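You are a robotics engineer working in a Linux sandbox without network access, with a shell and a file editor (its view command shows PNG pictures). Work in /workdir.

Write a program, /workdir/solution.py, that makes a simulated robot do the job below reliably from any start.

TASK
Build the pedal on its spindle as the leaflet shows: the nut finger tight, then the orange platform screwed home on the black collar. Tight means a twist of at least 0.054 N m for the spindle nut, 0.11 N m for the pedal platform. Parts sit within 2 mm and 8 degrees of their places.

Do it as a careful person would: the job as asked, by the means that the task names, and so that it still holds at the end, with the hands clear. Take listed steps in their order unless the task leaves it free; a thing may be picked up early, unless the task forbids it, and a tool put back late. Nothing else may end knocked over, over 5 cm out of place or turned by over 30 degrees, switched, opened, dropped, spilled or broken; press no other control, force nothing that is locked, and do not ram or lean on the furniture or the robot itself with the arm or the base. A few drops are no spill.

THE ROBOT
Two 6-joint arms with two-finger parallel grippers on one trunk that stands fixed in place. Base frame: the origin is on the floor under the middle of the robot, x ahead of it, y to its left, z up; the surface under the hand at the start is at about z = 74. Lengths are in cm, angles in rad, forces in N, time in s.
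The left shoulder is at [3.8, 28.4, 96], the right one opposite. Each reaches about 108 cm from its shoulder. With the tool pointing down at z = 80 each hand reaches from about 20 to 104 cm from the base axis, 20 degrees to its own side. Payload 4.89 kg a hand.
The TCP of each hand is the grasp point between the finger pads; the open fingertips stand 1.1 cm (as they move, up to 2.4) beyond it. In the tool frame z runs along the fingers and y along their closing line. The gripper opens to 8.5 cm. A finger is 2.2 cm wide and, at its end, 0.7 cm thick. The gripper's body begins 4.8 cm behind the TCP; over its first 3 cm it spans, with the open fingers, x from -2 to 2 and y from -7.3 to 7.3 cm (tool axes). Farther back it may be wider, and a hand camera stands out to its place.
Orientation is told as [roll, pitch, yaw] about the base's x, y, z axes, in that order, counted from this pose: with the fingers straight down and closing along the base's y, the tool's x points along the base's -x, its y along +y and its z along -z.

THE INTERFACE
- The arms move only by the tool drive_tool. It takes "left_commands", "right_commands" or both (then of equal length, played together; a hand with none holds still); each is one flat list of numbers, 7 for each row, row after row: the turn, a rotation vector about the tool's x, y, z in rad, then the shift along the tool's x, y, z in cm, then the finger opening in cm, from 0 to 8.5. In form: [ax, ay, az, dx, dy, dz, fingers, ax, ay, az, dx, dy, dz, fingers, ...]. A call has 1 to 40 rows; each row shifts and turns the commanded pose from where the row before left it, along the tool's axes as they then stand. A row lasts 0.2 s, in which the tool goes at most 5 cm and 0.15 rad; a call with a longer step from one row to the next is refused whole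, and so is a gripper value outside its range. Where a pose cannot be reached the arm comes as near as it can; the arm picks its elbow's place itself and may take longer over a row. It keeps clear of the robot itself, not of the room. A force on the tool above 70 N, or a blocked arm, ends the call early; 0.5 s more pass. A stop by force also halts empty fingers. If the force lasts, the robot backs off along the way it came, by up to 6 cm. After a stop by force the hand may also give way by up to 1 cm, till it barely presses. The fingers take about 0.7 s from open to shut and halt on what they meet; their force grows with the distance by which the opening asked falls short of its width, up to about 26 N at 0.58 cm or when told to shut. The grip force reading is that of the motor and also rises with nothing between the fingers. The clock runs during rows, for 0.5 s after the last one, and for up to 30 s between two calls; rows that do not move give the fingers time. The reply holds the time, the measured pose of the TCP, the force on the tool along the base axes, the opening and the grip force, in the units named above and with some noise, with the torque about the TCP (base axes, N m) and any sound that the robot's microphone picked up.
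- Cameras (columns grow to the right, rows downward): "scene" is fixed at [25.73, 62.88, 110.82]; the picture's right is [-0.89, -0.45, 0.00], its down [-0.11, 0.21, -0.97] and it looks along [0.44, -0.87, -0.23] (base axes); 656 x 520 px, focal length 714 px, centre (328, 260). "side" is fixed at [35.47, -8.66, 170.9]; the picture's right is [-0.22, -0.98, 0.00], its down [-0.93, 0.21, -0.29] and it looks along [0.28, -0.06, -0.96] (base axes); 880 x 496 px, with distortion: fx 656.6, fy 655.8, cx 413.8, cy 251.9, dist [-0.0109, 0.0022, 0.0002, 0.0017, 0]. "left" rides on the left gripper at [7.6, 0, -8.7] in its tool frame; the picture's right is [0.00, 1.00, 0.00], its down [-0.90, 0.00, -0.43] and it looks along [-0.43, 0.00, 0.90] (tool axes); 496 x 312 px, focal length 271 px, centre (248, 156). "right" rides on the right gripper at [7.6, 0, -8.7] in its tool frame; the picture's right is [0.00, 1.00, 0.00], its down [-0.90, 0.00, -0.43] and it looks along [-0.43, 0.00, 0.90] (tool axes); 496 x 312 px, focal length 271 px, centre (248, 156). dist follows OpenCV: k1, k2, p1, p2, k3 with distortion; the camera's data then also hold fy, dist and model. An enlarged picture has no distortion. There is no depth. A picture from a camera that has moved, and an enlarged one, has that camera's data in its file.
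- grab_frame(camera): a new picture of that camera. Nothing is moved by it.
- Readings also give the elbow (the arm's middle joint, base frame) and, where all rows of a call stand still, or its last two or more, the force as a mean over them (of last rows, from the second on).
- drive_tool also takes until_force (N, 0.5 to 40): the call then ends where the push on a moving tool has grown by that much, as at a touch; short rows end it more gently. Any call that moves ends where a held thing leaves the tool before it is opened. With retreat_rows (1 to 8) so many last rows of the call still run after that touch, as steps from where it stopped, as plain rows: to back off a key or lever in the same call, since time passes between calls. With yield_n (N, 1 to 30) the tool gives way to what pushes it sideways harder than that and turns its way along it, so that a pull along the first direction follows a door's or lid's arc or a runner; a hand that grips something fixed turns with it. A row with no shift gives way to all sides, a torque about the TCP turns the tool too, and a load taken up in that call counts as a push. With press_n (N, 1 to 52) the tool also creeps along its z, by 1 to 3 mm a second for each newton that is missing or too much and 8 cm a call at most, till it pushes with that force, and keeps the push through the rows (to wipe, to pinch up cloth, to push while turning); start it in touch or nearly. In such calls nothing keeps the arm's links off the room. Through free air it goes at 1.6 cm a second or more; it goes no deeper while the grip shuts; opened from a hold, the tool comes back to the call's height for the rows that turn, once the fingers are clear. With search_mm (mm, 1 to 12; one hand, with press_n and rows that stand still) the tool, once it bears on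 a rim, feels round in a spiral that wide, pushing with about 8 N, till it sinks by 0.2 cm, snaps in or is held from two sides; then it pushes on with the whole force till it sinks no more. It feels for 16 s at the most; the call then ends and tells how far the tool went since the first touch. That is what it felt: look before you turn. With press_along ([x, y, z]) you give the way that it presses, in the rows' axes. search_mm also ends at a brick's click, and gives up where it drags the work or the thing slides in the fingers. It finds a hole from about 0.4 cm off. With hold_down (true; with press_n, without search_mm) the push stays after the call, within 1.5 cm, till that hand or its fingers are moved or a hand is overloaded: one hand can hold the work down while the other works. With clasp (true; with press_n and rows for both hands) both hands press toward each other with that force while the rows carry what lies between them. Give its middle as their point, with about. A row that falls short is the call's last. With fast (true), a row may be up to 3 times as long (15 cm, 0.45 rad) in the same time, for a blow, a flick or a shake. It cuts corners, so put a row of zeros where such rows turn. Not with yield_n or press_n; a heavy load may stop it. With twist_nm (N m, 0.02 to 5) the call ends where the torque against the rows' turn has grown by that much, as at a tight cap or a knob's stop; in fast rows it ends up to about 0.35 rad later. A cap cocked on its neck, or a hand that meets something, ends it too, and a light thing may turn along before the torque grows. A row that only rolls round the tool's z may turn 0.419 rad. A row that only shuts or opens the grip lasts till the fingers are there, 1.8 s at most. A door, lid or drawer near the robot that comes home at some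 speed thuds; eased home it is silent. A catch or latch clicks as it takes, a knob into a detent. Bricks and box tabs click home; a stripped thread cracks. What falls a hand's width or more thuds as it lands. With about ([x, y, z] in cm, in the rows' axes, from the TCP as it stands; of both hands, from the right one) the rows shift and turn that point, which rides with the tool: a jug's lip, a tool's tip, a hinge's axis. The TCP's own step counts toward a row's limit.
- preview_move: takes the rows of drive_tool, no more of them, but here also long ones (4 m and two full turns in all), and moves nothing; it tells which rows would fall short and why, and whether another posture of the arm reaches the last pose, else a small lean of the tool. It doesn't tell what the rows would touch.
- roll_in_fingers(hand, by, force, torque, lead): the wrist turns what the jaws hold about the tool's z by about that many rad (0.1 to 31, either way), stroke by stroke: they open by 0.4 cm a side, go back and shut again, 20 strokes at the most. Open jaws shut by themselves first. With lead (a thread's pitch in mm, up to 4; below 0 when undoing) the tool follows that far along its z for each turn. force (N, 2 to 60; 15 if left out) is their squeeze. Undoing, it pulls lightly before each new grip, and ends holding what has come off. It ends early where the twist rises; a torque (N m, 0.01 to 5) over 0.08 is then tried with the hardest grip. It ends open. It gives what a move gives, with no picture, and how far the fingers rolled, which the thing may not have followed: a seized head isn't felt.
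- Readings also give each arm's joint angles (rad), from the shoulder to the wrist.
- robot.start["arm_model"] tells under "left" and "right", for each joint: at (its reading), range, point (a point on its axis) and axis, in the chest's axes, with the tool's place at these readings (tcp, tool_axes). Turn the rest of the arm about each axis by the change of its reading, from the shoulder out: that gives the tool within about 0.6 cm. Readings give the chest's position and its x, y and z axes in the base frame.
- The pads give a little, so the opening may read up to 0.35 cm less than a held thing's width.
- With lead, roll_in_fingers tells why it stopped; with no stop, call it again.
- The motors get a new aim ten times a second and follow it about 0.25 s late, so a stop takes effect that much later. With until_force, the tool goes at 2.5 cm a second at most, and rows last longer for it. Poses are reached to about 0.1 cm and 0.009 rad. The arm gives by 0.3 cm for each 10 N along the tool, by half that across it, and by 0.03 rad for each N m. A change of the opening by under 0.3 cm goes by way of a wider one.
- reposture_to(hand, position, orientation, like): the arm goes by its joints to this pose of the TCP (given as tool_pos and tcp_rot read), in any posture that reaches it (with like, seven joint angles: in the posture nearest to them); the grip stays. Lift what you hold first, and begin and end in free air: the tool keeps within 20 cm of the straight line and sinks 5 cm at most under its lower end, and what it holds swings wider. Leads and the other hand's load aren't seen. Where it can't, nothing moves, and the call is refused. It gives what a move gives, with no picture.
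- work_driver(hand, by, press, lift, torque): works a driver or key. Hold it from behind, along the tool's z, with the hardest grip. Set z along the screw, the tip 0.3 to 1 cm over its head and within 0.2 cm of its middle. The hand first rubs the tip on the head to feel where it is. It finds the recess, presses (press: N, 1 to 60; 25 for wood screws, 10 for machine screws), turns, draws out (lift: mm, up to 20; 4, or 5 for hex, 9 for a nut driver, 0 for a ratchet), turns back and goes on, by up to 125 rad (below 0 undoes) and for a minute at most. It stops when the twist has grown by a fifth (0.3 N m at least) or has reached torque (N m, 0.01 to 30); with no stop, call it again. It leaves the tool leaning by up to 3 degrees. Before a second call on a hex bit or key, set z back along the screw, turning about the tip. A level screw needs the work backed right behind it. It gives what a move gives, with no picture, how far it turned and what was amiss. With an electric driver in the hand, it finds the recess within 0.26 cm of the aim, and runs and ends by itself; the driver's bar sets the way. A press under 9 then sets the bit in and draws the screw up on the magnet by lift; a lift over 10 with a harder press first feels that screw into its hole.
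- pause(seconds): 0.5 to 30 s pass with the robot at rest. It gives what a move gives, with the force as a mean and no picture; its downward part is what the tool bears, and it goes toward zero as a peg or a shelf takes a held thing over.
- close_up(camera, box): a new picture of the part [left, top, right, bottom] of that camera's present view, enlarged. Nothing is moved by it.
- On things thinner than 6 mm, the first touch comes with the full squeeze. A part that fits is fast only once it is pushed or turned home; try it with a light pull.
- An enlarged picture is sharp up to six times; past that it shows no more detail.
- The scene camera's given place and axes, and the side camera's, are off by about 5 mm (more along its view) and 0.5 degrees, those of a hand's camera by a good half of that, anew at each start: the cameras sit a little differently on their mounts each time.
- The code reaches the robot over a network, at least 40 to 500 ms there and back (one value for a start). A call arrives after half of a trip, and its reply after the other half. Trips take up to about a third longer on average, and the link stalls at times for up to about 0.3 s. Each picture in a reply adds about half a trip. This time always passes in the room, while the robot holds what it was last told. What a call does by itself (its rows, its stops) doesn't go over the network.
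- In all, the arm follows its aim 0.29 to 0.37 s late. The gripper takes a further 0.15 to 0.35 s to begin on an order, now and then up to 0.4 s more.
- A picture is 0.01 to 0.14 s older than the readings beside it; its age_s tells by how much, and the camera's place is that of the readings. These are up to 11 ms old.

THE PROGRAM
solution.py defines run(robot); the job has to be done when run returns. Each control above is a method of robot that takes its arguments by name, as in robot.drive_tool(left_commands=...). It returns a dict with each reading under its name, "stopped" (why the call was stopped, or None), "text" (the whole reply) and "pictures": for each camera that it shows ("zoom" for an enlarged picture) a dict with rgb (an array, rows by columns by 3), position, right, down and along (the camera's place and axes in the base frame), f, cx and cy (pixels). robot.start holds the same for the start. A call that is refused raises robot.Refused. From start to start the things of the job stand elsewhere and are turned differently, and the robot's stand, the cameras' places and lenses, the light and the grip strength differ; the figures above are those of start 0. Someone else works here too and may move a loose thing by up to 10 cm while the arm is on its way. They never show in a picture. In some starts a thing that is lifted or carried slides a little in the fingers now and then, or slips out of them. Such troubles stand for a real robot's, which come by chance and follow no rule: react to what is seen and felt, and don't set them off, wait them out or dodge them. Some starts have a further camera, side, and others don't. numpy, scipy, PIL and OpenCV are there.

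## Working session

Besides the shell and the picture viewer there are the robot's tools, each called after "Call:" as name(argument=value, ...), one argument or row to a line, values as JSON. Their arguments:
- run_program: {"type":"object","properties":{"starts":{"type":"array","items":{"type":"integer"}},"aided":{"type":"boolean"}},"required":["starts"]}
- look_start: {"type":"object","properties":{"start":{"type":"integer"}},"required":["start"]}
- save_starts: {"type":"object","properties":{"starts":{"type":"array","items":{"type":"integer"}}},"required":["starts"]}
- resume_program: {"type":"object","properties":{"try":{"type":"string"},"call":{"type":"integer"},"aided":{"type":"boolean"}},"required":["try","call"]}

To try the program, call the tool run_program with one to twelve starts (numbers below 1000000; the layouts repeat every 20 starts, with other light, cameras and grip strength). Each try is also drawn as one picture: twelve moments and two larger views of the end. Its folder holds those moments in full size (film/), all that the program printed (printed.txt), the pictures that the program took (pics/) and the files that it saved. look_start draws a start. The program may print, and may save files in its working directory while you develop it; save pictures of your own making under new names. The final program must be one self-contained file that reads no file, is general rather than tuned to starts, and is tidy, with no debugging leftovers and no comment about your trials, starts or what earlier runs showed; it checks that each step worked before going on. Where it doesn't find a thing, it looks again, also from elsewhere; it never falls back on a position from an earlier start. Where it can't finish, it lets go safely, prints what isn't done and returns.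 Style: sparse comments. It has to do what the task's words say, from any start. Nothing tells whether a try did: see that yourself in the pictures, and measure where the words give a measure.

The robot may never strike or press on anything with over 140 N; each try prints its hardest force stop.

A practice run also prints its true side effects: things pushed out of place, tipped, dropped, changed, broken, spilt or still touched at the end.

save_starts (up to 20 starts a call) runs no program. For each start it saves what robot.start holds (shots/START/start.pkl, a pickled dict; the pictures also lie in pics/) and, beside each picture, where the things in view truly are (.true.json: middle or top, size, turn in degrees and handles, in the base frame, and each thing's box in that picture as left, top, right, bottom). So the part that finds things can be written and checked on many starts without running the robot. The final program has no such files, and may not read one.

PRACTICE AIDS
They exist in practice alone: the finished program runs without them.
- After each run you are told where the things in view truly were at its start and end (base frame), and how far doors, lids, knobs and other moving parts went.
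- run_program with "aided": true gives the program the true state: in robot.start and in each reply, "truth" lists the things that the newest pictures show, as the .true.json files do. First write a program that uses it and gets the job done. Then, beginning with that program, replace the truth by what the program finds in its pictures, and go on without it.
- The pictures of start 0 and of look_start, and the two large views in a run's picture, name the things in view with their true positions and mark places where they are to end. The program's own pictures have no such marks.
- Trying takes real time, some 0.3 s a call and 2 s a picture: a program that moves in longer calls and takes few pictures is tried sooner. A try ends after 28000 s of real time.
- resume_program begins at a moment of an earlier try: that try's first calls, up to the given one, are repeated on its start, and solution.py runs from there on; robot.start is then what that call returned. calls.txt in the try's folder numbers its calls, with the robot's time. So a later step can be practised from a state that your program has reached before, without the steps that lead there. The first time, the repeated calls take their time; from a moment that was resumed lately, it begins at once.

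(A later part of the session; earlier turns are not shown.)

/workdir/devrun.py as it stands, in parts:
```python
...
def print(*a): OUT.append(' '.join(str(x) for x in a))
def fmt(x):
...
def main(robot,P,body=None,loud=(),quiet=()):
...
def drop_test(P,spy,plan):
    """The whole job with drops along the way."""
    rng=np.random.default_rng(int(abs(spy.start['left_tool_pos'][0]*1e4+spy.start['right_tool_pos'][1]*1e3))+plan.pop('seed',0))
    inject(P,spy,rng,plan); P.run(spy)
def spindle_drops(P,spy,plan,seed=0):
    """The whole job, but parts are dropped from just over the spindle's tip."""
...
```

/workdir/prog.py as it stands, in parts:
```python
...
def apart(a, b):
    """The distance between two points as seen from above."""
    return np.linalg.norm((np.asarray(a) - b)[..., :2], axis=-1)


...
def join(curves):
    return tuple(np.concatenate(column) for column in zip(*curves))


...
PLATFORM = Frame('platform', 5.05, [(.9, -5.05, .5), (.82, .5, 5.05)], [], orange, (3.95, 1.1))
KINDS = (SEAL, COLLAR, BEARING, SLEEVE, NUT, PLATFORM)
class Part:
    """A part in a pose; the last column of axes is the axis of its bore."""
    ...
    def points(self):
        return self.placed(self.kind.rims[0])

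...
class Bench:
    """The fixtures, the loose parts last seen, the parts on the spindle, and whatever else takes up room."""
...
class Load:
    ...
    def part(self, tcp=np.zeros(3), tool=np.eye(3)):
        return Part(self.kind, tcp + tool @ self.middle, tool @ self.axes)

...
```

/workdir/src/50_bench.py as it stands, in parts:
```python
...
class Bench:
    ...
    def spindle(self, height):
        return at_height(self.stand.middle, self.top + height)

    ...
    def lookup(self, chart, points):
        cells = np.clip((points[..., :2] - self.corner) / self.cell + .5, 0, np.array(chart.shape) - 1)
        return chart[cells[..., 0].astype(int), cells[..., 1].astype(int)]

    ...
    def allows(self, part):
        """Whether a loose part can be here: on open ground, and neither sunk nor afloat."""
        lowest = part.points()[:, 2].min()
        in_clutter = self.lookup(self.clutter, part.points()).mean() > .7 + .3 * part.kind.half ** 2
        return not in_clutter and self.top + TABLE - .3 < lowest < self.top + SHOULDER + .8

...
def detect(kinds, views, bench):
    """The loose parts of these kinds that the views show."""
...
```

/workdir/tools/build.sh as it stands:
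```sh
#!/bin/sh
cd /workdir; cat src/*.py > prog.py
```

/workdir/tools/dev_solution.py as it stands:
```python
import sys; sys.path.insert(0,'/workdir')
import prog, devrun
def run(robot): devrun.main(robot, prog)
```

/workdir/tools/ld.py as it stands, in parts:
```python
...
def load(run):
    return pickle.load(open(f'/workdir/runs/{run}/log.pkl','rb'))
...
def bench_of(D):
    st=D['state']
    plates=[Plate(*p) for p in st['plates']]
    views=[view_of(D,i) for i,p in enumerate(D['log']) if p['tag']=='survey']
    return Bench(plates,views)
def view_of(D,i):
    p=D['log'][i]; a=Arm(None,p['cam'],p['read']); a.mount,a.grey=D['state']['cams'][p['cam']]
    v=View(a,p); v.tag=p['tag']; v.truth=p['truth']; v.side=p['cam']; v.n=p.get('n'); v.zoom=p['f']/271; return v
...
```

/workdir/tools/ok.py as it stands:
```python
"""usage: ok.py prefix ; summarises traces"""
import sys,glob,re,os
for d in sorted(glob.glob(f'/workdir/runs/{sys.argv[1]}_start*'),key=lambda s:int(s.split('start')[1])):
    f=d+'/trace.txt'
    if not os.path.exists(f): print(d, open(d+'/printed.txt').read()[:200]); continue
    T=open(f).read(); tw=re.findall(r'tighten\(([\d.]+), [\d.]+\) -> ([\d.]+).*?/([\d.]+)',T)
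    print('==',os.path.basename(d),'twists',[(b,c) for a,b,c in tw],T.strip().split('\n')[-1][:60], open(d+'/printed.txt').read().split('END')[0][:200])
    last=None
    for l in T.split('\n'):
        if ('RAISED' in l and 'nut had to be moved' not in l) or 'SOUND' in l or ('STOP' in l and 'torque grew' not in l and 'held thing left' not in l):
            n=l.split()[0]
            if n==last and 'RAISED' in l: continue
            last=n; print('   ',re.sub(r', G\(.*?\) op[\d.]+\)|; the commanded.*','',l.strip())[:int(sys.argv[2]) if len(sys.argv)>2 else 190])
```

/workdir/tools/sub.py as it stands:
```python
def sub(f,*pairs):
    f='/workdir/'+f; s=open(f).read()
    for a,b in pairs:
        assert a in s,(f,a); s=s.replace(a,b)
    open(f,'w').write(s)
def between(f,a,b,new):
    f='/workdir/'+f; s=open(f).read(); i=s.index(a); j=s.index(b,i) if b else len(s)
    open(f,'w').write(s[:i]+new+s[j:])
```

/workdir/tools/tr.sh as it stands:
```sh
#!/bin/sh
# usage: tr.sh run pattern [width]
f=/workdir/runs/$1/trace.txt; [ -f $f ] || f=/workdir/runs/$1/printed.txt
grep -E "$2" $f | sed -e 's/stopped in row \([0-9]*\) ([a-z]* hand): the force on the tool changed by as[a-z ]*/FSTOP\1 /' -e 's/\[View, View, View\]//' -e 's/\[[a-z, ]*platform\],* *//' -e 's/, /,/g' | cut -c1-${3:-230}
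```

```bash
cd /workdir; python - <<'E'
import sys; sys.path.insert(0,'tools')
from sub import *
sub('src/50_bench.py',("""        in_clutter = self.lookup(self.clutter, part.points()).mean() > .7 + .3 * part.kind.half ** 2
""","""        in_clutter = self.lookup(self.clutter, part.points()).mean() > .3 * part.kind.half ** 2 + .7 * part.erect
"""))
E
sh tools/build.sh; cp tools/dev_solution.py solution.py; cat tools/ld.py; cat > tools/t_fp.py <<'E'
"""re-runs detect on logged glances; lists candidates that match no true part"""
import sys,re,glob,os,time; sys.path.insert(0,'/workdir/tools')
from ld import *
from devrun import fmt,short
from multiprocessing import Pool
def one(run):
    D=load(run); b=bench_of(D); out=[]; n=0; L=D['log']; i=0; k=0
    while i+2<len(L) and k<14:
        if not all(L[j]['tag'].endswith('/fetch') for j in range(i,i+3)): i+=1; continue
        vs=[view_of(D,j) for j in range(i,i+3)]; i+=3
        if vs[0].zoom>3: continue
        k+=1
        kinds=[PLATFORM] if vs[0].zoom<1.1 else KINDS[:5]
        T=list({(t['name'],tuple(t['centre'])):t for v in vs for t in v.truth or []}.values())
        b.fitted=[Part(k_,t['centre'],np.eye(3)) for t in T for k_ in KINDS if t['name'].endswith(k_.name) and apart(np.array(t['centre']),b.spindle(0))<.6]
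        for p in detect(kinds,vs,b):
            n+=1
            if not any(t['name'].endswith(p.kind.name) and np.linalg.norm(p.middle-t['centre'])<1.5 for t in T): out.append(f'   FP {run} {i-3} {fmt(p)}')
    return n,out
if __name__=='__main__':
    runs=[os.path.basename(d) for pre in sys.argv[1:] for d in glob.glob(f'/workdir/runs/{pre}')]
    R=Pool(2).map(one,runs,1); print(sum(r[0] for r in R)); print('\n'.join(sum((r[1] for r in R),[])))
E
time python tools/t_fp.py 033_start13 033_start3 033_start8 033_start19
```

```text
import sys,pickle; sys.path.insert(0,'/workdir')
import numpy as np, cv2
import prog
from prog import *
def load(run):
    return pickle.load(open(f'/workdir/runs/{run}/log.pkl','rb'))
def mkview(p,mount=None):
    a=Arm(None,p['cam'],p['read'])
    if mount is not None: a.mount=mount
    v=View(a,p); v.tag=p['tag']; v.truth=p['truth']; v.side=p['cam']; v.n=p.get('n'); return v
def bench_of(D):
    st=D['state']
    plates=[Plate(*p) for p in st['plates']]
    views=[view_of(D,i) for i,p in enumerate(D['log']) if p['tag']=='survey']
    return Bench(plates,views)
def view_of(D,i):
    p=D['log'][i]; a=Arm(None,p['cam'],p['read']); a.mount,a.grey=D['state']['cams'][p['cam']]
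    v=View(a,p); v.tag=p['tag']; v.truth=p['truth']; v.side=p['cam']; v.n=p.get('n'); v.zoom=p['f']/271; return v
def draw(v,parts,col=(0,255,255)):
    im=v.rgb[:,:,::-1].astype(np.uint8).copy()
    for part in parts:
        pts,_=part.kind.outline((v.origin-part.middle)@part.axes)
        for x,y in v.project(part.middle+pts@part.axes.T): cv2.circle(im,(int(round(x)),int(round(y))),1,col,-1)
    return im
87
   FP 033_start13 85 <bearing [59.93, -20.93, 75.09] tilt0 yaw0 m0.51 e4.5>
   FP 033_start13 91 <bearing [67.86, -16.97, 75.48] tilt90 yaw2 m0.31 e1.3>
   FP 033_start3 73 <collar [61.32, -11.96, 76.33] tilt53 yaw-90 m0.53 e1.2>
   FP 033_start3 76 <bearing [62.87, -18.1, 75.13] tilt0 yaw0 m0.48 e4.0>
   FP 033_start3 82 <bearing [62.67, -18.16, 75.13] tilt0 yaw0 m0.52 e4.0>
   FP 033_start8 20 <bearing [71.03, 21.18, 75.51] tilt55 yaw-0 m0.43 e3.1>
   FP 033_start8 31 <bearing [70.85, 21.0, 75.86] tilt54 yaw0 m0.43 e3.2>
   FP 033_start8 43 <bearing [70.92, 16.58, 76.03] tilt55 yaw0 m0.60 e3.9>
   FP 033_start8 85 <collar [58.4, 21.57, 75.33] tilt147 yaw150 m0.34 e1.0>
   FP 033_start8 97 <bearing [60.19, -12.48, 75.07] tilt0 yaw0 m0.48 e4.0>
   FP 033_start19 83 <bearing [61.13, -14.53, 75.09] tilt0 yaw0 m0.49 e4.1>
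   FP 033_start19 90 <bearing [50.14, -13.01, 74.29] tilt0 yaw0 m0.51 e4.3>
real	3m52.046s
user	7m12.772s
sys	0m0.534s
```

Call:
run_program(
  starts=[80,81,82,83,84,85,86,87,88,89,90,91],
  aided=true,
)

```text
start 80: the program ran to its end; ended at 1407 s after 712 calls; force stops 0; side effects: none; picture: runs/036_start80/film.png
truly, at the start (base frame, cm): spindle seal middle [63.2, 6.5, 76.2], turned -90.0 degrees; lock collar middle [72.9, 1.5, 76.9], turned -95.0 degrees; pedal bearing middle [66.9, 1.0, 75.0], turned -82.0 degrees; pedal bearing middle [73.0, 5.1, 75.0], turned -80.0 degrees; bearing sleeve middle [68.2, 4.0, 77.1], turned -90.0 degrees; spindle nut middle [64.7, -29.1, 75.1], turned -90.0 degrees; pedal platform middle [72.7, -29.0, 81.0], turned -90.0 degrees; yellow plug middle [57.7, -48.6, 74.6], turned 0.0 degrees; red plug middle [64.1, -48.6, 74.6], turned 0.0 degrees; white plug middle [60.9, -55.0, 74.6], turned 0.0 degrees; blue plug middle [67.3, -55.0, 74.6], turned 0.0 degrees
truly, at the end (base frame, cm): spindle seal middle [69.2, -12.0, 80.6], turned -109.0 degrees; lock collar middle [69.2, -12.0, 81.7], turned 169.0 degrees; pedal bearing middle [69.2, -12.0, 82.9], turned -114.0 degrees; pedal bearing middle [69.2, -12.0, 85.6], turned 173.0 degrees; bearing sleeve middle [69.2, -12.0, 84.2], turned -91.0 degrees; spindle nut middle [69.2, -12.0, 86.2], turned 84.0 degrees; pedal platform middle [69.2, -12.0, 86.8], turned -90.0 degrees; yellow plug middle [57.7, -48.6, 74.6], turned 0.0 degrees; red plug middle [64.1, -48.6, 74.6], turned 0.0 degrees; white plug middle [60.9, -55.0, 74.6], turned 0.0 degrees; blue plug middle [67.3, -55.0, 74.6], turned 0.0 degrees
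END clock 1406.5 calls 712 pics 114

start 81: the program ran to its end; ended at 1284 s after 595 calls; force stops 0; side effects: none; picture: runs/036_start81/film.png
truly, at the start (base frame, cm): spindle seal middle [58.2, 16.5, 76.2], turned -90.0 degrees; lock collar middle [68.0, 11.5, 76.9], turned -91.0 degrees; pedal bearing middle [59.5, 12.1, 75.0], turned -84.0 degrees; pedal bearing middle [66.9, 15.8, 75.0], turned -85.0 degrees; bearing sleeve middle [63.2, 14.0, 77.1], turned -90.0 degrees; spindle nut middle [60.6, -20.1, 75.1], turned -69.0 degrees; pedal platform middle [67.7, -19.0, 81.0], turned -90.0 degrees; leaflet middle [84.2, -4.2, 87.3], turned -85.0 degrees
truly, at the end (base frame, cm): spindle seal middle [64.2, -2.0, 80.6], turned -86.0 degrees; lock collar middle [64.2, -2.0, 81.7], turned -1.0 degrees; pedal bearing middle [64.2, -2.0, 82.9], turned -104.0 degrees; pedal bearing middle [64.2, -2.0, 85.6], turned -101.0 degrees; bearing sleeve middle [64.2, -2.0, 84.2], turned -90.0 degrees; spindle nut middle [64.2, -2.0, 86.2], turned 85.0 degrees; pedal platform middle [64.2, -2.0, 86.8], turned 90.0 degrees; yellow plug middle [52.7, -38.6, 74.6], turned 0.0 degrees; red plug middle [59.1, -38.6, 74.6], turned 0.0 degrees; white plug middle [55.9, -45.0, 74.6], turned 0.0 degrees; blue plug middle [62.3, -45.0, 74.6], turned 0.0 degrees
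END clock 1284.0 calls 595 pics 96

start 82: the program ran to its end; ended at 1067 s after 589 calls; force stops 0; side effects: none; picture: runs/036_start82/film.png
truly, at the start (base frame, cm): spindle seal middle [58.2, 6.5, 76.2], turned -90.0 degrees; lock collar middle [68.0, 1.5, 76.9], turned -90.0 degrees; pedal bearing middle [59.4, 2.3, 75.0], turned -90.0 degrees; pedal bearing middle [68.0, 6.5, 76.2], turned -87.0 degrees; bearing sleeve middle [63.2, 4.0, 77.1], turned -90.0 degrees; spindle nut middle [60.6, -25.6, 75.1], turned -66.0 degrees; pedal platform middle [67.7, -29.0, 81.0], turned -90.0 degrees; red plug middle [59.1, -48.6, 74.6], turned 0.0 degrees; yellow plug middle [52.7, -48.6, 74.6], turned 0.0 degrees; white plug middle [55.9, -55.0, 74.6], turned 0.0 degrees; blue plug middle [62.3, -55.0, 74.6], turned 0.0 degrees; leaflet middle [88.5, -19.6, 87.3], turned -90.0 degrees
truly, at the end (base frame, cm): spindle seal middle [64.2, -12.0, 80.6], turned -85.0 degrees; lock collar middle [64.2, -12.0, 81.7], turned -8.0 degrees; pedal bearing middle [64.2, -12.0, 82.9], turned -121.0 degrees; pedal bearing middle [64.2, -12.0, 85.6], turned -75.0 degrees; bearing sleeve middle [64.2, -12.0, 84.2], turned -76.0 degrees; spindle nut middle [64.2, -12.0, 86.2], turned 84.0 degrees; pedal platform middle [64.2, -12.0, 86.8], turned 90.0 degrees; yellow plug middle [52.7, -48.6, 74.6], turned 0.0 degrees; red plug middle [59.1, -48.6, 74.6], turned 0.0 degrees; white plug middle [55.9, -55.0, 74.6], turned 0.0 degrees; blue plug middle [62.3, -55.0, 74.6], turned 0.0 degrees
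END clock 1066.8 calls 589 pics 98

start 83: the program ran to its end; ended at 1132 s after 606 calls; force stops 0; side effects: none; picture: runs/036_start83/film.png
truly, at the start (base frame, cm): spindle seal middle [58.2, 16.5, 76.2], turned -90.0 degrees; lock collar middle [68.0, 11.5, 76.9], turned -90.0 degrees; pedal bearing middle [59.5, 12.0, 75.0], turned -87.0 degrees; pedal bearing middle [62.4, 16.9, 75.0], turned -92.0 degrees; bearing sleeve middle [63.2, 14.0, 77.1], turned -90.0 degrees; spindle nut middle [62.8, -18.1, 75.1], turned -75.0 degrees; pedal platform middle [67.7, -19.0, 81.0], turned -90.0 degrees; yellow plug middle [52.7, -38.6, 74.6], turned 0.0 degrees; red plug middle [59.1, -38.6, 74.6], turned 0.0 degrees; white plug middle [55.9, -45.0, 74.6], turned 0.0 degrees; blue plug middle [62.3, -45.0, 74.6], turned 0.0 degrees; leaflet middle [87.5, -6.1, 87.3], turned -87.0 degrees
truly, at the end (base frame, cm): spindle seal middle [64.2, -2.0, 80.6], turned -93.0 degrees; lock collar middle [64.2, -2.0, 81.7], turned -1.0 degrees; pedal bearing middle [64.2, -2.0, 82.9], turned -109.0 degrees; pedal bearing middle [64.2, -2.0, 85.6], turned -56.0 degrees; bearing sleeve middle [64.2, -2.0, 84.2], turned -91.0 degrees; spindle nut middle [64.2, -2.0, 86.2], turned 85.0 degrees; pedal platform middle [64.2, -2.0, 86.8], turned -90.0 degrees; yellow plug middle [52.7, -38.6, 74.6], turned 0.0 degrees; red plug middle [59.1, -38.6, 74.6], turned 0.0 degrees; white plug middle [55.9, -45.0, 74.6], turned 0.0 degrees; blue plug middle [62.3, -45.0, 74.6], turned 0.0 degrees
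END clock 1131.9 calls 606 pics 96

start 84: the program ran to its end; ended at 1230 s after 591 calls; force stops 0; side effects: none; picture: runs/036_start84/film.png
truly, at the start (base frame, cm): spindle seal middle [58.2, 16.5, 76.2], turned -90.0 degrees; lock collar middle [68.0, 11.5, 76.9], turned -90.0 degrees; pedal bearing middle [59.5, 11.6, 75.0], turned -80.0 degrees; pedal bearing middle [68.0, 16.5, 76.2], turned -90.0 degrees; bearing sleeve middle [63.2, 14.0, 77.1], turned -90.0 degrees; spindle nut middle [62.7, -16.8, 75.1], turned -98.0 degrees; pedal platform middle [67.7, -19.0, 81.0], turned -90.0 degrees
truly, at the end (base frame, cm): spindle seal middle [64.2, -2.0, 80.6], turned 1.0 degrees; lock collar middle [64.2, -2.0, 81.7], turned -6.0 degrees; pedal bearing middle [64.2, -2.0, 82.9], turned -78.0 degrees; pedal bearing middle [64.2, -2.0, 85.6], turned -78.0 degrees; bearing sleeve middle [64.2, -2.0, 84.2], turned -78.0 degrees; spindle nut middle [64.2, -2.0, 86.2], turned 84.0 degrees; pedal platform middle [64.2, -2.0, 86.8], turned -90.0 degrees; yellow plug middle [52.7, -38.6, 74.6], turned 0.0 degrees; red plug middle [59.1, -38.6, 74.6], turned 0.0 degrees; white plug middle [55.9, -45.0, 74.6], turned 0.0 degrees; blue plug middle [62.3, -45.0, 74.6], turned 0.0 degrees
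END clock 1230.3 calls 591 pics 96

start 85: the program ran to its end; ended at 1243 s after 601 calls; force stops 0; side effects: none; picture: runs/036_start85/film.png
truly, at the start (base frame, cm): spindle seal middle [58.2, 21.5, 76.2], turned -90.0 degrees; lock collar middle [68.0, 16.5, 76.9], turned -90.0 degrees; pedal bearing middle [58.8, 17.9, 75.0], turned -94.0 degrees; pedal bearing middle [68.0, 21.5, 76.2], turned -90.0 degrees; bearing sleeve middle [63.2, 19.0, 77.1], turned -90.0 degrees; spindle nut middle [58.7, -11.9, 75.1], turned -102.0 degrees; pedal platform middle [67.7, -14.0, 81.0], turned -90.0 degrees; yellow plug middle [52.7, -33.6, 74.6], turned 0.0 degrees; red plug middle [59.1, -33.6, 74.6], turned 0.0 degrees; leaflet middle [84.3, 9.8, 87.3], turned -86.0 degrees; white plug middle [55.9, -40.0, 74.6], turned 0.0 degrees; blue plug middle [62.3, -40.0, 74.6], turned 0.0 degrees
truly, at the end (base frame, cm): spindle seal middle [64.2, 3.0, 80.6], turned -86.0 degrees; lock collar middle [64.2, 3.0, 81.7], turned -5.0 degrees; pedal bearing middle [64.2, 3.0, 82.9], turned -157.0 degrees; pedal bearing middle [64.2, 3.0, 85.6], turned -73.0 degrees; bearing sleeve middle [64.2, 3.0, 84.3], turned -73.0 degrees; spindle nut middle [64.2, 3.0, 86.2], turned 25.0 degrees; pedal platform middle [64.2, 3.0, 86.8], turned 90.0 degrees; yellow plug middle [52.7, -33.6, 74.6], turned 0.0 degrees; red plug middle [59.1, -33.6, 74.6], turned 0.0 degrees; white plug middle [55.9, -40.0, 74.6], turned 0.0 degrees; blue plug middle [62.3, -40.0, 74.6], turned 0.0 degrees
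END clock 1242.6 calls 601 pics 96

start 86: the program ran to its end; ended at 1068 s after 545 calls; force stops 0; side effects: none; picture: runs/036_start86/film.png
truly, at the start (base frame, cm): spindle seal middle [58.2, 16.5, 76.2], turned -90.0 degrees; lock collar middle [68.0, 11.5, 76.9], turned -90.0 degrees; pedal bearing middle [57.4, 12.8, 75.0], turned -91.0 degrees; pedal bearing middle [66.6, 16.0, 75.0], turned -89.0 degrees; bearing sleeve middle [63.2, 14.0, 77.1], turned -90.0 degrees; spindle nut middle [59.7, -20.4, 75.1], turned -99.0 degrees; pedal platform middle [67.7, -19.0, 81.0], turned -90.0 degrees; leaflet middle [87.2, -7.9, 87.3], turned -93.0 degrees; yellow plug middle [52.7, -38.6, 74.6], turned 0.0 degrees; red plug middle [59.1, -38.6, 74.6], turned 0.0 degrees
truly, at the end (base frame, cm): spindle seal middle [64.2, -2.0, 80.6], turned -14.0 degrees; lock collar middle [64.2, -2.0, 81.7], turned -4.0 degrees; pedal bearing middle [64.2, -2.0, 82.9], turned -34.0 degrees; pedal bearing middle [64.2, -2.0, 85.6], turned -80.0 degrees; bearing sleeve middle [64.2, -2.0, 84.2], turned -81.0 degrees; spindle nut middle [64.2, -2.0, 86.2], turned 74.0 degrees; pedal platform middle [64.2, -2.0, 86.8], turned -90.0 degrees; yellow plug middle [52.7, -38.6, 74.6], turned 0.0 degrees; red plug middle [59.1, -38.6, 74.6], turned 0.0 degrees; white plug middle [55.9, -45.0, 74.6], turned 0.0 degrees; blue plug middle [62.3, -45.0, 74.6], turned 0.0 degrees
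END clock 1067.7 calls 545 pics 89

start 87: the program ran to its end; ended at 1093 s after 622 calls; force stops 0; side effects: none; picture: runs/036_start87/film.png
truly, at the start (base frame, cm): spindle seal middle [58.2, 11.5, 76.2], turned -90.0 degrees; lock collar middle [68.0, 6.5, 76.9], turned -90.0 degrees; pedal bearing middle [58.2, 6.5, 76.2], turned -90.0 degrees; pedal bearing middle [68.1, 10.4, 75.0], turned -88.0 degrees; bearing sleeve middle [63.2, 9.0, 77.1], turned -90.0 degrees; spindle nut middle [61.9, -24.8, 75.1], turned -82.0 degrees; pedal platform middle [67.7, -24.0, 81.0], turned -90.0 degrees; red plug middle [59.1, -43.6, 74.6], turned 0.0 degrees; yellow plug middle [52.7, -43.6, 74.6], turned 0.0 degrees; blue plug middle [62.3, -50.0, 74.6], turned 0.0 degrees; white plug middle [55.9, -50.0, 74.6], turned 0.0 degrees; leaflet middle [86.5, -0.5, 87.3], turned -90.0 degrees
truly, at the end (base frame, cm): spindle seal middle [64.2, -7.0, 80.6], turned -39.0 degrees; lock collar middle [64.2, -7.0, 81.7], turned 170.0 degrees; pedal bearing middle [64.2, -7.0, 82.9], turned -102.0 degrees; pedal bearing middle [64.2, -7.0, 85.6], turned -2.0 degrees; bearing sleeve middle [64.2, -7.0, 84.2], turned -92.0 degrees; spindle nut middle [64.2, -7.0, 86.2], turned 85.0 degrees; pedal platform middle [64.2, -7.0, 86.8], turned 90.0 degrees; yellow plug middle [52.7, -43.6, 74.6], turned 0.0 degrees; red plug middle [59.1, -43.6, 74.6], turned 0.0 degrees; white plug middle [55.9, -50.0, 74.6], turned 0.0 degrees; blue plug middle [62.3, -50.0, 74.6], turned 0.0 degrees
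END clock 1093.4 calls 622 pics 96

start 88: the program ran to its end; ended at 1122 s after 614 calls; force stops 0; side effects: none; picture: runs/036_start88/film.png
truly, at the start (base frame, cm): spindle seal middle [58.2, 21.5, 76.2], turned -90.0 degrees; lock collar middle [68.0, 16.5, 76.9], turned -90.0 degrees; pedal bearing middle [58.8, 17.6, 75.0], turned -93.0 degrees; pedal bearing middle [66.2, 21.1, 75.0], turned -77.0 degrees; bearing sleeve middle [63.2, 19.0, 77.1], turned -90.0 degrees; spindle nut middle [60.2, -12.4, 75.1], turned -102.0 degrees; pedal platform middle [67.7, -14.0, 81.0], turned -90.0 degrees; leaflet middle [82.1, 1.8, 87.3], turned -88.0 degrees; yellow plug middle [52.7, -33.6, 74.6], turned 0.0 degrees; red plug middle [59.1, -33.6, 74.6], turned 0.0 degrees
truly, at the end (base frame, cm): spindle seal middle [64.2, 3.0, 80.6], turned -81.0 degrees; lock collar middle [64.2, 3.1, 81.7], turned -5.0 degrees; pedal bearing middle [64.2, 3.0, 82.9], turned -155.0 degrees; pedal bearing middle [64.2, 3.0, 85.6], turned -78.0 degrees; bearing sleeve middle [64.2, 3.0, 84.2], turned -90.0 degrees; spindle nut middle [64.2, 3.0, 86.2], turned 85.0 degrees; pedal platform middle [64.2, 3.1, 86.8], turned -90.0 degrees; yellow plug middle [52.7, -33.6, 74.6], turned 0.0 degrees; red plug middle [59.1, -33.6, 74.6], turned 0.0 degrees; white plug middle [55.9, -40.0, 74.6], turned 0.0 degrees; blue plug middle [62.3, -40.0, 74.6], turned 0.0 degrees
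END clock 1121.6 calls 614 pics 103

start 89: the program ran to its end; ended at 1121 s after 627 calls; force stops 0; side effects: none; picture: runs/036_start89/film.png
truly, at the start (base frame, cm): spindle seal middle [58.2, 6.5, 76.2], turned -90.0 degrees; lock collar middle [68.0, 1.5, 76.9], turned -90.0 degrees; pedal bearing middle [59.3, 2.4, 75.0], turned -96.0 degrees; pedal bearing middle [67.3, 5.6, 75.0], turned -89.0 degrees; bearing sleeve middle [63.2, 4.0, 77.1], turned -90.0 degrees; spindle nut middle [59.3, -27.4, 75.1], turned -69.0 degrees; pedal platform middle [67.7, -29.0, 81.0], turned -90.0 degrees; leaflet middle [83.5, -12.6, 87.3], turned -89.0 degrees; yellow plug middle [52.7, -48.6, 74.6], turned 0.0 degrees
truly, at the end (base frame, cm): spindle seal middle [64.2, -12.0, 80.6], turned -69.0 degrees; lock collar middle [64.2, -12.0, 81.7], turned -4.0 degrees; pedal bearing middle [64.2, -12.0, 82.9], turned -120.0 degrees; pedal bearing middle [64.2, -12.0, 85.6], turned -120.0 degrees; bearing sleeve middle [64.2, -12.0, 84.2], turned -75.0 degrees; spindle nut middle [64.2, -12.0, 86.2], turned 149.0 degrees; pedal platform middle [64.2, -12.0, 86.8], turned -91.0 degrees; yellow plug middle [52.7, -48.6, 74.6], turned 0.0 degrees; red plug middle [59.1, -48.6, 74.6], turned 0.0 degrees; white plug middle [55.9, -55.0, 74.6], turned 0.0 degrees; blue plug middle [62.3, -55.0, 74.6], turned 0.0 degrees
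END clock 1120.7 calls 627 pics 103

start 90: the program ran to its end; ended at 1340 s after 649 calls; force stops 0; side effects: none; picture: runs/036_start90/film.png
truly, at the start (base frame, cm): spindle seal middle [58.2, 16.5, 76.2], turned -90.0 degrees; lock collar middle [68.0, 11.5, 76.9], turned -90.0 degrees; pedal bearing middle [58.8, 12.8, 75.0], turned -92.0 degrees; pedal bearing middle [68.1, 15.3, 75.0], turned -81.0 degrees; bearing sleeve middle [63.2, 14.0, 77.1], turned -90.0 degrees; spindle nut middle [60.4, -18.1, 75.1], turned -92.0 degrees; pedal platform middle [67.7, -19.0, 81.0], turned -90.0 degrees; leaflet middle [85.2, -10.2, 87.3], turned -94.0 degrees; yellow plug middle [52.7, -38.6, 74.6], turned 0.0 degrees; red plug middle [59.1, -38.6, 74.6], turned 0.0 degrees
truly, at the end (base frame, cm): spindle seal middle [64.2, -2.0, 80.6], turned -102.0 degrees; lock collar middle [64.2, -2.0, 81.7], turned 175.0 degrees; pedal bearing middle [64.2, -2.0, 82.9], turned -156.0 degrees; pedal bearing middle [64.2, -2.0, 85.6], turned 15.0 degrees; bearing sleeve middle [64.2, -2.0, 84.2], turned -75.0 degrees; spindle nut middle [64.2, -2.0, 86.2], turned 85.0 degrees; pedal platform middle [64.2, -2.0, 86.8], turned 90.0 degrees; yellow plug middle [52.7, -38.6, 74.6], turned 0.0 degrees; red plug middle [59.1, -38.6, 74.6], turned 0.0 degrees; white plug middle [55.9, -45.0, 74.6], turned 0.0 degrees; blue plug middle [62.3, -45.0, 74.6], turned 0.0 degrees
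END clock 1339.5 calls 649 pics 96

start 91: the program ran to its end; ended at 1174 s after 640 calls; force stops 0; side effects: none; picture: runs/036_start91/film.png
truly, at the start (base frame, cm): spindle seal middle [63.2, 11.5, 76.2], turned -90.0 degrees; lock collar middle [71.6, 12.7, 75.9], turned -175.0 degrees; pedal bearing middle [63.1, 8.0, 75.0], turned -90.0 degrees; pedal bearing middle [68.4, 6.1, 75.0], turned -99.0 degrees; bearing sleeve middle [68.2, 9.0, 77.1], turned -90.0 degrees; spindle nut middle [67.7, -26.7, 75.1], turned -97.0 degrees; pedal platform middle [72.7, -24.0, 81.0], turned -90.0 degrees
truly, at the end (base frame, cm): spindle seal middle [69.2, -7.0, 80.6], turned -104.0 degrees; lock collar middle [69.2, -7.0, 81.7], turned -128.0 degrees; pedal bearing middle [69.2, -7.0, 82.9], turned -5.0 degrees; pedal bearing middle [69.2, -7.0, 85.6], turned -56.0 degrees; bearing sleeve middle [69.2, -7.0, 84.2], turned -90.0 degrees; spindle nut middle [69.2, -7.0, 86.2], turned 85.0 degrees; pedal platform middle [69.2, -7.0, 86.8], turned 90.0 degrees; yellow plug middle [57.7, -43.6, 74.6], turned 0.0 degrees; red plug middle [64.1, -43.6, 74.6], turned 0.0 degrees; white plug middle [60.9, -50.0, 74.6], turned 0.0 degrees; blue plug middle [67.3, -50.0, 74.6], turned 0.0 degrees
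END clock 1173.5 calls 640 pics 103
```

```bash
cd /workdir; python tools/ok.py 036
```

```text
== 036_start80 twists [('0.103', '28.2'), ('0.182', '27.6')] END clock 1406.5 calls 712 pics 114 
    n240  l.bring_over_spindle() RAISED Mishap stopped in row 21 (left hand): the held thing left the tool
    n279  l.fetch(bearing, [bearing, nut]) RAISED Mishap the bearing had to be moved first
    n315  l.fetch(bearing, [bearing, nut]) RAISED Mishap the bearing had to be moved first
== 036_start81 twists [('0.097', '29.8'), ('0.165', '30.2')] END clock 1284.0 calls 595 pics 96 
== 036_start82 twists [('0.102', '41.0'), ('0.161', '34.8')] END clock 1066.8 calls 589 pics 98 
== 036_start83 twists [('0.095', '39.9'), ('0.171', '33.0')] END clock 1131.9 calls 606 pics 96 
== 036_start84 twists [('0.097', '34.5'), ('0.167', '34.5')] END clock 1230.3 calls 591 pics 96 
== 036_start85 twists [('0.109', '43.2'), ('0.161', '42.7')] END clock 1242.6 calls 601 pics 96 
== 036_start86 twists [('0.098', '43.1'), ('0.163', '36.3')] END clock 1067.7 calls 545 pics 89 
== 036_start87 twists [('0.120', '20.7'), ('0.181', '20.6')] END clock 1093.4 calls 622 pics 96 
== 036_start88 twists [('0.100', '41.9'), ('0.164', '35.8')] END clock 1121.6 calls 614 pics 103 
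    n433    r.pick(<platform [67.63, -13.95, 81.07] tilt0 yaw-0 m0.52 e25.2>, G([67.63, -13.95, 86.32] yp(1.57,-0.00) w1.80 op2.80)) RAISED Mishap stopped in row 10 (right hand): the held thing 
== 036_start89 twists [('0.097', '27.4'), ('0.163', '26.7')] END clock 1120.7 calls 627 pics 103 
    n429    r.pick(<platform [67.66, -29.01, 81.08] tilt0 yaw-0 m0.53 e25.9>, G([67.66, -29.01, 86.33] yp(1.57,-0.00) w1.80 op2.80)) RAISED Mishap stopped in row 10 (right hand): the held thing 
== 036_start90 twists [('0.104', '24.1'), ('0.171', '24.3')] END clock 1339.5 calls 649 pics 96 
== 036_start91 twists [('0.095', '34.8'), ('0.168', '34.6')] END clock 1173.5 calls 640 pics 103 
    n122  l.fetch(collar, [collar, bearing, sleeve, nut]) RAISED Mishap the collar had to be moved first
```

```bash
cd /workdir; cp -r src keep/src_036; cp prog.py keep/v2.py; cat > tools/spindle_solution.py <<'E'
import sys; sys.path.insert(0,'/workdir')
import prog, devrun
def run(robot): devrun.main(robot, prog, lambda spy: devrun.spindle_drops(prog,spy,dict(seal=1,collar=1,bearing=1,sleeve=1,nut=1,platform=1)))
E
cp tools/spindle_solution.py solution.py; cat tools/drop_solution.py
```

```text
import sys; sys.path.insert(0,'/workdir')
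import prog, devrun
lo=prog.Bench.lookouts
prog.Bench.lookouts=lambda s,near: lo(s,near)[:9]
def run(robot): devrun.main(robot, prog, lambda spy: devrun.drop_test(prog,spy,dict(seal=1,collar=1,bearing=2,sleeve=1,nut=1,platform=1)))
```

Call:
run_program(
  starts=[1,6,3,13,10,15],
  aided=true,
)

```text
start 1: the program ran to its end; ended at 1123 s after 673 calls; force stops 0; side effects: none; picture: runs/037_start1/film.png
truly, at the start (base frame, cm): spindle seal middle [58.2, 16.5, 76.2], turned -90.0 degrees; lock collar middle [68.0, 11.5, 76.9], turned -91.0 degrees; pedal bearing middle [59.5, 12.1, 75.0], turned -84.0 degrees; pedal bearing middle [66.9, 15.8, 75.0], turned -85.0 degrees; bearing sleeve middle [63.2, 14.0, 77.1], turned -90.0 degrees; spindle nut middle [60.6, -20.1, 75.1], turned -69.0 degrees; pedal platform middle [67.7, -19.0, 81.0], turned -90.0 degrees; leaflet middle [84.2, -4.2, 87.3], turned -85.0 degrees; red plug middle [59.1, -38.6, 74.6], turned 0.0 degrees; yellow plug middle [52.7, -38.6, 74.6], turned 0.0 degrees; blue plug middle [62.3, -45.0, 74.6], turned 0.0 degrees; white plug middle [55.9, -45.0, 74.6], turned 0.0 degrees
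truly, at the end (base frame, cm): spindle seal middle [64.2, -2.0, 80.6], turned -102.0 degrees; lock collar middle [64.2, -2.0, 81.7], turned -5.0 degrees; pedal bearing middle [64.2, -2.0, 82.9], turned -101.0 degrees; pedal bearing middle [64.2, -2.0, 85.6], turned -88.0 degrees; bearing sleeve middle [64.2, -2.0, 84.3], turned 167.0 degrees; spindle nut middle [64.2, -2.0, 86.2], turned -90.0 degrees; pedal platform middle [64.2, -2.0, 86.8], turned -90.0 degrees; yellow plug middle [52.7, -38.6, 74.6], turned 0.0 degrees; red plug middle [59.1, -38.6, 74.6], turned 0.0 degrees; white plug middle [55.9, -45.0, 74.6], turned 0.0 degrees; blue plug middle [62.3, -45.0, 74.6], turned 0.0 degrees
END clock 1123.1 calls 673 pics 107

start 6: the program ran to its end; ended at 1042 s after 647 calls; force stops 0; side effects: none; picture: runs/037_start6/film.png
truly, at the start (base frame, cm): spindle seal middle [58.2, 16.5, 76.2], turned -90.0 degrees; lock collar middle [68.0, 11.5, 76.9], turned -90.0 degrees; pedal bearing middle [57.4, 12.8, 75.0], turned -91.0 degrees; pedal bearing middle [66.6, 16.1, 75.0], turned -89.0 degrees; bearing sleeve middle [63.2, 14.0, 77.1], turned -90.0 degrees; spindle nut middle [59.7, -20.3, 75.1], turned -99.0 degrees; pedal platform middle [67.7, -19.0, 81.0], turned -90.0 degrees; yellow plug middle [52.7, -38.6, 74.6], turned 0.0 degrees; red plug middle [59.1, -38.6, 74.6], turned 0.0 degrees
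truly, at the end (base frame, cm): spindle seal middle [64.2, -2.0, 80.6], turned -86.0 degrees; lock collar middle [64.2, -2.0, 81.7], turned 0.0 degrees; pedal bearing middle [64.2, -2.0, 85.6], turned 11.0 degrees; pedal bearing middle [64.2, -2.0, 82.9], turned -104.0 degrees; bearing sleeve middle [64.2, -2.0, 84.3], turned -80.0 degrees; spindle nut middle [64.2, -2.0, 86.2], turned -91.0 degrees; pedal platform middle [64.2, -2.0, 86.8], turned -90.0 degrees; yellow plug middle [52.7, -38.6, 74.6], turned 0.0 degrees; red plug middle [59.1, -38.6, 74.6], turned 0.0 degrees; white plug middle [55.9, -45.0, 74.6], turned 0.0 degrees; blue plug middle [62.3, -45.0, 74.6], turned 0.0 degrees
END clock 1041.6 calls 647 pics 109

start 3: the program ran to its end; ended at 1166 s after 660 calls; force stops 0; side effects: none; picture: runs/037_start3/film.png
truly, at the start (base frame, cm): spindle seal middle [58.2, 16.5, 76.2], turned -90.0 degrees; lock collar middle [68.0, 11.5, 76.9], turned -90.0 degrees; pedal bearing middle [59.5, 12.0, 75.0], turned -87.0 degrees; pedal bearing middle [62.4, 16.9, 75.0], turned -92.0 degrees; bearing sleeve middle [63.2, 14.0, 77.1], turned -90.0 degrees; spindle nut middle [62.8, -18.1, 75.1], turned -75.0 degrees; pedal platform middle [67.7, -19.0, 81.0], turned -90.0 degrees; yellow plug middle [52.7, -38.6, 74.6], turned 0.0 degrees; red plug middle [59.1, -38.6, 74.6], turned 0.0 degrees; white plug middle [55.9, -45.0, 74.6], turned 0.0 degrees; leaflet middle [87.5, -6.1, 87.3], turned -87.0 degrees; blue plug middle [62.3, -45.0, 74.6], turned 0.0 degrees
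truly, at the end (base frame, cm): spindle seal middle [64.2, -2.0, 80.6], turned -45.0 degrees; lock collar middle [64.2, -2.0, 81.7], turned -7.0 degrees; pedal bearing middle [64.2, -2.0, 85.6], turned -79.0 degrees; pedal bearing middle [64.2, -2.0, 82.9], turned -46.0 degrees; bearing sleeve middle [64.2, -2.0, 84.3], turned -91.0 degrees; spindle nut middle [64.2, -2.0, 86.2], turned -86.0 degrees; pedal platform middle [64.2, -2.0, 86.8], turned 90.0 degrees; yellow plug middle [52.7, -38.6, 74.6], turned 0.0 degrees; red plug middle [59.1, -38.6, 74.6], turned 0.0 degrees; white plug middle [55.9, -45.0, 74.6], turned 0.0 degrees; blue plug middle [62.3, -45.0, 74.6], turned 0.0 degrees
END clock 1165.5 calls 660 pics 112

start 13: the program ran to its end; ended at 1141 s after 668 calls; force stops 0; side effects: none; picture: runs/037_start13/film.png
truly, at the start (base frame, cm): spindle seal middle [58.2, 16.5, 76.2], turned -90.0 degrees; lock collar middle [68.0, 11.5, 76.9], turned -90.0 degrees; pedal bearing middle [58.2, 11.5, 76.2], turned -90.0 degrees; pedal bearing middle [63.9, 17.0, 75.0], turned -85.0 degrees; bearing sleeve middle [63.2, 14.0, 77.1], turned -90.0 degrees; spindle nut middle [59.9, -20.9, 75.1], turned -91.0 degrees; pedal platform middle [67.7, -19.0, 81.0], turned -90.0 degrees; leaflet middle [85.0, -10.5, 87.3], turned -87.0 degrees
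truly, at the end (base frame, cm): spindle seal middle [64.2, -2.0, 80.6], turned -84.0 degrees; lock collar middle [64.2, -2.0, 81.7], turned -7.0 degrees; pedal bearing middle [64.2, -2.0, 82.9], turned -104.0 degrees; pedal bearing middle [64.2, -2.0, 85.6], turned -101.0 degrees; bearing sleeve middle [64.2, -2.0, 84.3], turned -105.0 degrees; spindle nut middle [64.2, -2.0, 86.2], turned -91.0 degrees; pedal platform middle [64.2, -2.0, 86.8], turned 90.0 degrees; yellow plug middle [52.7, -38.6, 74.6], turned 0.0 degrees; red plug middle [59.1, -38.6, 74.6], turned 0.0 degrees; white plug middle [55.9, -45.0, 74.6], turned 0.0 degrees; blue plug middle [62.3, -45.0, 74.6], turned 0.0 degrees
END clock 1141.2 calls 668 pics 104

start 10: the program ran to its end; ended at 1167 s after 706 calls; force stops 0; side effects: none; picture: runs/037_start10/film.png
truly, at the start (base frame, cm): spindle seal middle [58.2, 16.5, 76.2], turned -90.0 degrees; lock collar middle [68.0, 11.5, 76.9], turned -90.0 degrees; pedal bearing middle [58.8, 12.8, 75.0], turned -92.0 degrees; pedal bearing middle [68.1, 15.3, 75.0], turned -81.0 degrees; bearing sleeve middle [63.2, 14.0, 77.1], turned -90.0 degrees; pedal platform middle [67.7, -19.0, 81.0], turned -90.0 degrees; yellow plug middle [52.7, -38.6, 74.6], turned 0.0 degrees; red plug middle [59.1, -38.6, 74.6], turned 0.0 degrees; white plug middle [55.9, -45.0, 74.6], turned 0.0 degrees; blue plug middle [62.3, -45.0, 74.6], turned 0.0 degrees
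truly, at the end (base frame, cm): spindle seal middle [64.2, -2.0, 80.6], turned -35.0 degrees; lock collar middle [64.2, -2.0, 81.7], turned 100.0 degrees; pedal bearing middle [64.2, -2.0, 82.9], turned -85.0 degrees; pedal bearing middle [64.2, -2.0, 85.6], turned 12.0 degrees; bearing sleeve middle [64.2, -2.0, 84.3], turned -74.0 degrees; pedal platform middle [64.2, -2.0, 86.8], turned -90.0 degrees; yellow plug middle [52.7, -38.6, 74.6], turned 0.0 degrees; red plug middle [59.1, -38.6, 74.6], turned 0.0 degrees; white plug middle [55.9, -45.0, 74.6], turned 0.0 degrees; blue plug middle [62.3, -45.0, 74.6], turned 0.0 degrees
END clock 1167.3 calls 706 pics 116

start 15: the program ran to its end; ended at 1277 s after 712 calls; force stops 0; side effects: none; picture: runs/037_start15/film.png
truly, at the start (base frame, cm): spindle seal middle [58.2, 16.5, 76.2], turned -90.0 degrees; lock collar middle [69.5, 15.7, 75.7], turned 60.0 degrees; pedal bearing middle [58.2, 12.7, 75.0], turned -84.0 degrees; pedal bearing middle [68.0, 16.6, 76.2], turned -92.0 degrees; bearing sleeve middle [63.2, 14.0, 77.1], turned -90.0 degrees; spindle nut middle [61.5, -20.9, 75.1], turned -98.0 degrees; pedal platform middle [67.7, -19.0, 81.0], turned -90.0 degrees; yellow plug middle [52.7, -38.6, 74.6], turned 0.0 degrees; red plug middle [59.1, -38.6, 74.6], turned 0.0 degrees
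truly, at the end (base frame, cm): spindle seal middle [64.2, -2.0, 80.6], turned -129.0 degrees; lock collar middle [64.2, -2.0, 81.7], turned -84.0 degrees; pedal bearing middle [64.2, -2.0, 82.9], turned 12.0 degrees; pedal bearing middle [64.2, -2.0, 85.6], turned -100.0 degrees; bearing sleeve middle [64.2, -2.0, 84.3], turned -103.0 degrees; spindle nut middle [64.2, -2.0, 86.2], turned -94.0 degrees; pedal platform middle [64.2, -2.0, 86.8], turned 90.0 degrees; yellow plug middle [52.7, -38.6, 74.6], turned 0.0 degrees; red plug middle [59.1, -38.6, 74.6], turned 0.0 degrees; white plug middle [55.9, -45.0, 74.6], turned 0.0 degrees; blue plug middle [62.3, -45.0, 74.6], turned 0.0 degrees
END clock 1276.5 calls 712 pics 112
```

```bash
cd /workdir; python tools/ok.py 037 150; grep -h DROP runs/037_start*/trace.txt | head -8; tools/tr.sh 037_start10 'inspect|DROP|run_down|tighten' 200
```

```text
== 037_start1 twists [('0.107', '37.8'), ('0.163', '31.7')] END clock 1123.1 calls 673 pics 107 
    n281  l.bring_over_spindle() RAISED Mishap stopped in row 12 (left hand): the held thing left the tool
== 037_start3 twists [('0.095', '30.1'), ('0.168', '29.6')] END clock 1165.5 calls 660 pics 112 
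== 037_start6 twists [('0.094', '42.9'), ('0.166', '36.0')] END clock 1041.6 calls 647 pics 109 
    n259  l.bring_over_spindle() RAISED Mishap stopped in row 17 (left hand): the held thing left the tool
== 037_start10 twists [('0.102', '42.9'), ('0.181', '36.8')] END clock 1167.3 calls 706 pics 116 
    n138  l.bring_over_spindle() RAISED Mishap stopped in row 16 (left hand): the held thing left the tool
== 037_start13 twists [('0.101', '30.1'), ('0.162', '30.2')] END clock 1141.2 calls 668 pics 104 
    n308   l.pick(<bearing [63.92, 17.03, 75.09] tilt0 yaw0 m0.75 e7.7>, G([63.92, 17.03, 77.32] yp(0.54,-0.00) w1.29 op2.29)) RAISED Mishap the bearing h
== 037_start15 twists [('0.141', '27.3'), ('0.167', '27.1')] END clock 1276.5 calls 712 pics 112 
    n141  l.fetch(collar, [collar, bearing, sleeve, nut]) RAISED Mishap the collar had to be moved first
    n177  l.fetch(collar, [collar, bearing, sleeve, nut]) RAISED Mishap the collar had to be moved first
      DROP seal at [-0.0, 0.19, 12.33]
      DROP collar at [-0.09, -0.02, 13.11]
      DROP bearing at [0.04, 0.09, 12.17]
      DROP sleeve at [0.01, 0.06, 12.87]
      DROP nut at [0.08, -0.0, 12.16]
      DROP platform at [0.0, -0.01, 12.68]
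      DROP seal at [0.15, -0.12, 13.05]
      DROP collar at [-0.1, 0.09, 12.44]
      DROP seal at [0.15,-0.12,13.05]
n90 t146  l.inspect(seal,5.550) -> <seal [64.18,-1.97,82.55] tilt22 yaw2 m0.54 e6.1> | at [53.9,-7.57,92.35] d[-0.06,-0.01,-0.02] F[-0.2,0.8,0.2] Tz-0.05 gap8.51/0.2 pic28 TRUE seal [64.1,-2.0,82.5] y
n107 t181  l.inspect(seal,5.550) -> <seal [64.2,-1.99,80.62] tilt1 yaw0 m0.48 e4.4> | at [54.01,-7.52,92.36] d[0.01,0.03,-0.01] F[0.5,0.3,0.6] Tz0.03 gap8.51/0.2 pic30 TRUE seal [64.2,-2.0,80.6] y-50 
n144 t234  l.inspect(collar,5.950) -> None | at [53.92,-7.56,93.75] d[-0.05,0.0,-0.02] F[-0.1,0.0,0.1] Tz-0.01 gap8.52/0.1 pic39
      DROP collar at [-0.1,0.09,12.44]
n185 t308  l.inspect(collar,5.950) -> <collar [64.2,-1.99,81.69] tilt1 yaw0 m0.49 e5.5> | at [54.01,3.65,93.73] d[0.01,0.06,-0.03] F[-0.1,0.0,-0.1] Tz-0.01 gap8.48/0.1 pic48 TRUE collar [64.2,-2.0,81.
      DROP bearing at [-0.03,-0.07,12.73]
n226 t367  l.inspect(bearing,7.800) -> None | at [54.07,3.54,94.21] d[0.05,-0.02,0.03] F[-0.4,0.9,-1.0] Tz0.02 gap8.55/0.1 pic57
n265 t433  l.inspect(bearing,7.800) -> <bearing [64.18,-1.99,82.91] tilt1 yaw-0 m0.52 e3.9> | at [53.9,3.6,94.25] d[-0.06,0.03,0.06] F[0.2,-0.2,-1.0] Tz0.01 gap8.54/0.1 pic66 TRUE bearing [64.2,-2.0,8
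      DROP sleeve at [-0.01,-0.0,12.17]
n306 t490  l.inspect(sleeve,8.300) -> <sleeve [64.23,-2.04,84.23] tilt1 yaw0 m0.57 e3.5> | at [53.99,3.73,95.52] d[-0.0,0.12,0.0] F[0.3,0.1,0.3] Tz-0.01 gap8.48/0.0 pic75 TRUE sleeve [64.2,-2.0,84.3] 
n345 t552  l.inspect(bearing,10.500) -> <bearing [64.23,-2.0,85.59] tilt0 yaw0 m0.47 e3.3> | at [54.03,3.51,96.86] d[0.03,-0.04,-0.01] F[-0.2,0.1,-0.3] Tz0.0 gap8.5/0.1 pic84 TRUE bearing [64.2,-2.0,8
      DROP nut at [0.11,0.0,12.28]
n423 t663   r.inspect(nut,11.050) -> <nut [64.18,-1.99,86.85] tilt0 yaw30 m0.57 e2.6> | at [53.98,3.56,97.52] d[-0.01,-0.0,0.0] F[0.3,-0.5,0.1] Tz0.0 gap8.49/0.1 pic100 TRUE nut [64.2,-2.0,86.8] y-90 
n491 t786   r.tighten(0.094,1.400) -> 0.102 | at [64.2,-2.01,88.49] d[0.02,-0.02,0.02] F[2.9,0.9,-1.0] Tz0.09 gap1.0/42.9
n492 t788  run_down(<nut [64.18,-1.99,86.85] tilt0 yaw30 m0.57 e2.6>) -> 0.102
n496 t794  r.inspect(nut,11.050) -> <nut [64.18,-2.0,86.27] tilt4 yaw35 m0.45 e1.8> | at [53.97,3.58,97.75] d[-0.02,0.01,0.16] F[0.3,-0.9,0.1] Tz0.01 gap8.55/0.1 pic102 TRUE nut [64.2,-2.0,86.2] y-86 
      DROP platform at [-0.09,-0.15,12.31]
n537 t865   r.inspect(platform,6.950) -> <platform [64.26,-1.98,87.17] tilt0 yaw103 m0.55 e33.3> | at [53.99,-7.56,102.01] d[-0.0,0.0,-0.05] F[-0.6,0.5,-0.7] Tz-0.02 gap8.48/0.0 pic111 TRUE platform [
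n677 t1114   r.tighten(0.160,1.100) -> 0.181 | at [64.22,-2.02,92.04] d[0.02,0.01,-0.01] F[0.4,-0.6,0.2] Tz0.18 gap1.83/36.8
n686 t1132  r.inspect(platform,6.950) -> <platform [64.18,-1.99,86.86] tilt0 yaw107 m0.54 e33.1> | at [54.04,3.51,98.11] d[0.03,-0.04,-0.01] F[0.0,-0.2,-0.1] Tz-0.02 gap8.5/0.0 pic113 TRUE platform [6
n700 t1157   r.inspect(platform,6.950) -> <platform [64.32,-1.98,86.75] tilt1 yaw0 m0.61 e47.7> | at [53.99,3.6,98.08] d[-0.0,0.03,-0.03] F[-0.4,-0.6,-0.6] Tz0.01 gap8.53/0.0 pic115 TRUE platform [64.
```

```bash
cd /workdir; cat > tools/drop_solution.py <<'E'
import sys; sys.path.insert(0,'/workdir')
import prog, devrun
lo=prog.Bench.lookouts
prog.Bench.lookouts=lambda s,near,side: lo(s,near,side)[:12]
def run(robot): devrun.main(robot, prog, lambda spy: devrun.drop_test(prog,spy,dict(seal=1,collar=1,bearing=2,sleeve=1,nut=1,platform=1)))
E
cp tools/drop_solution.py solution.py
```

```text
(no output)
```

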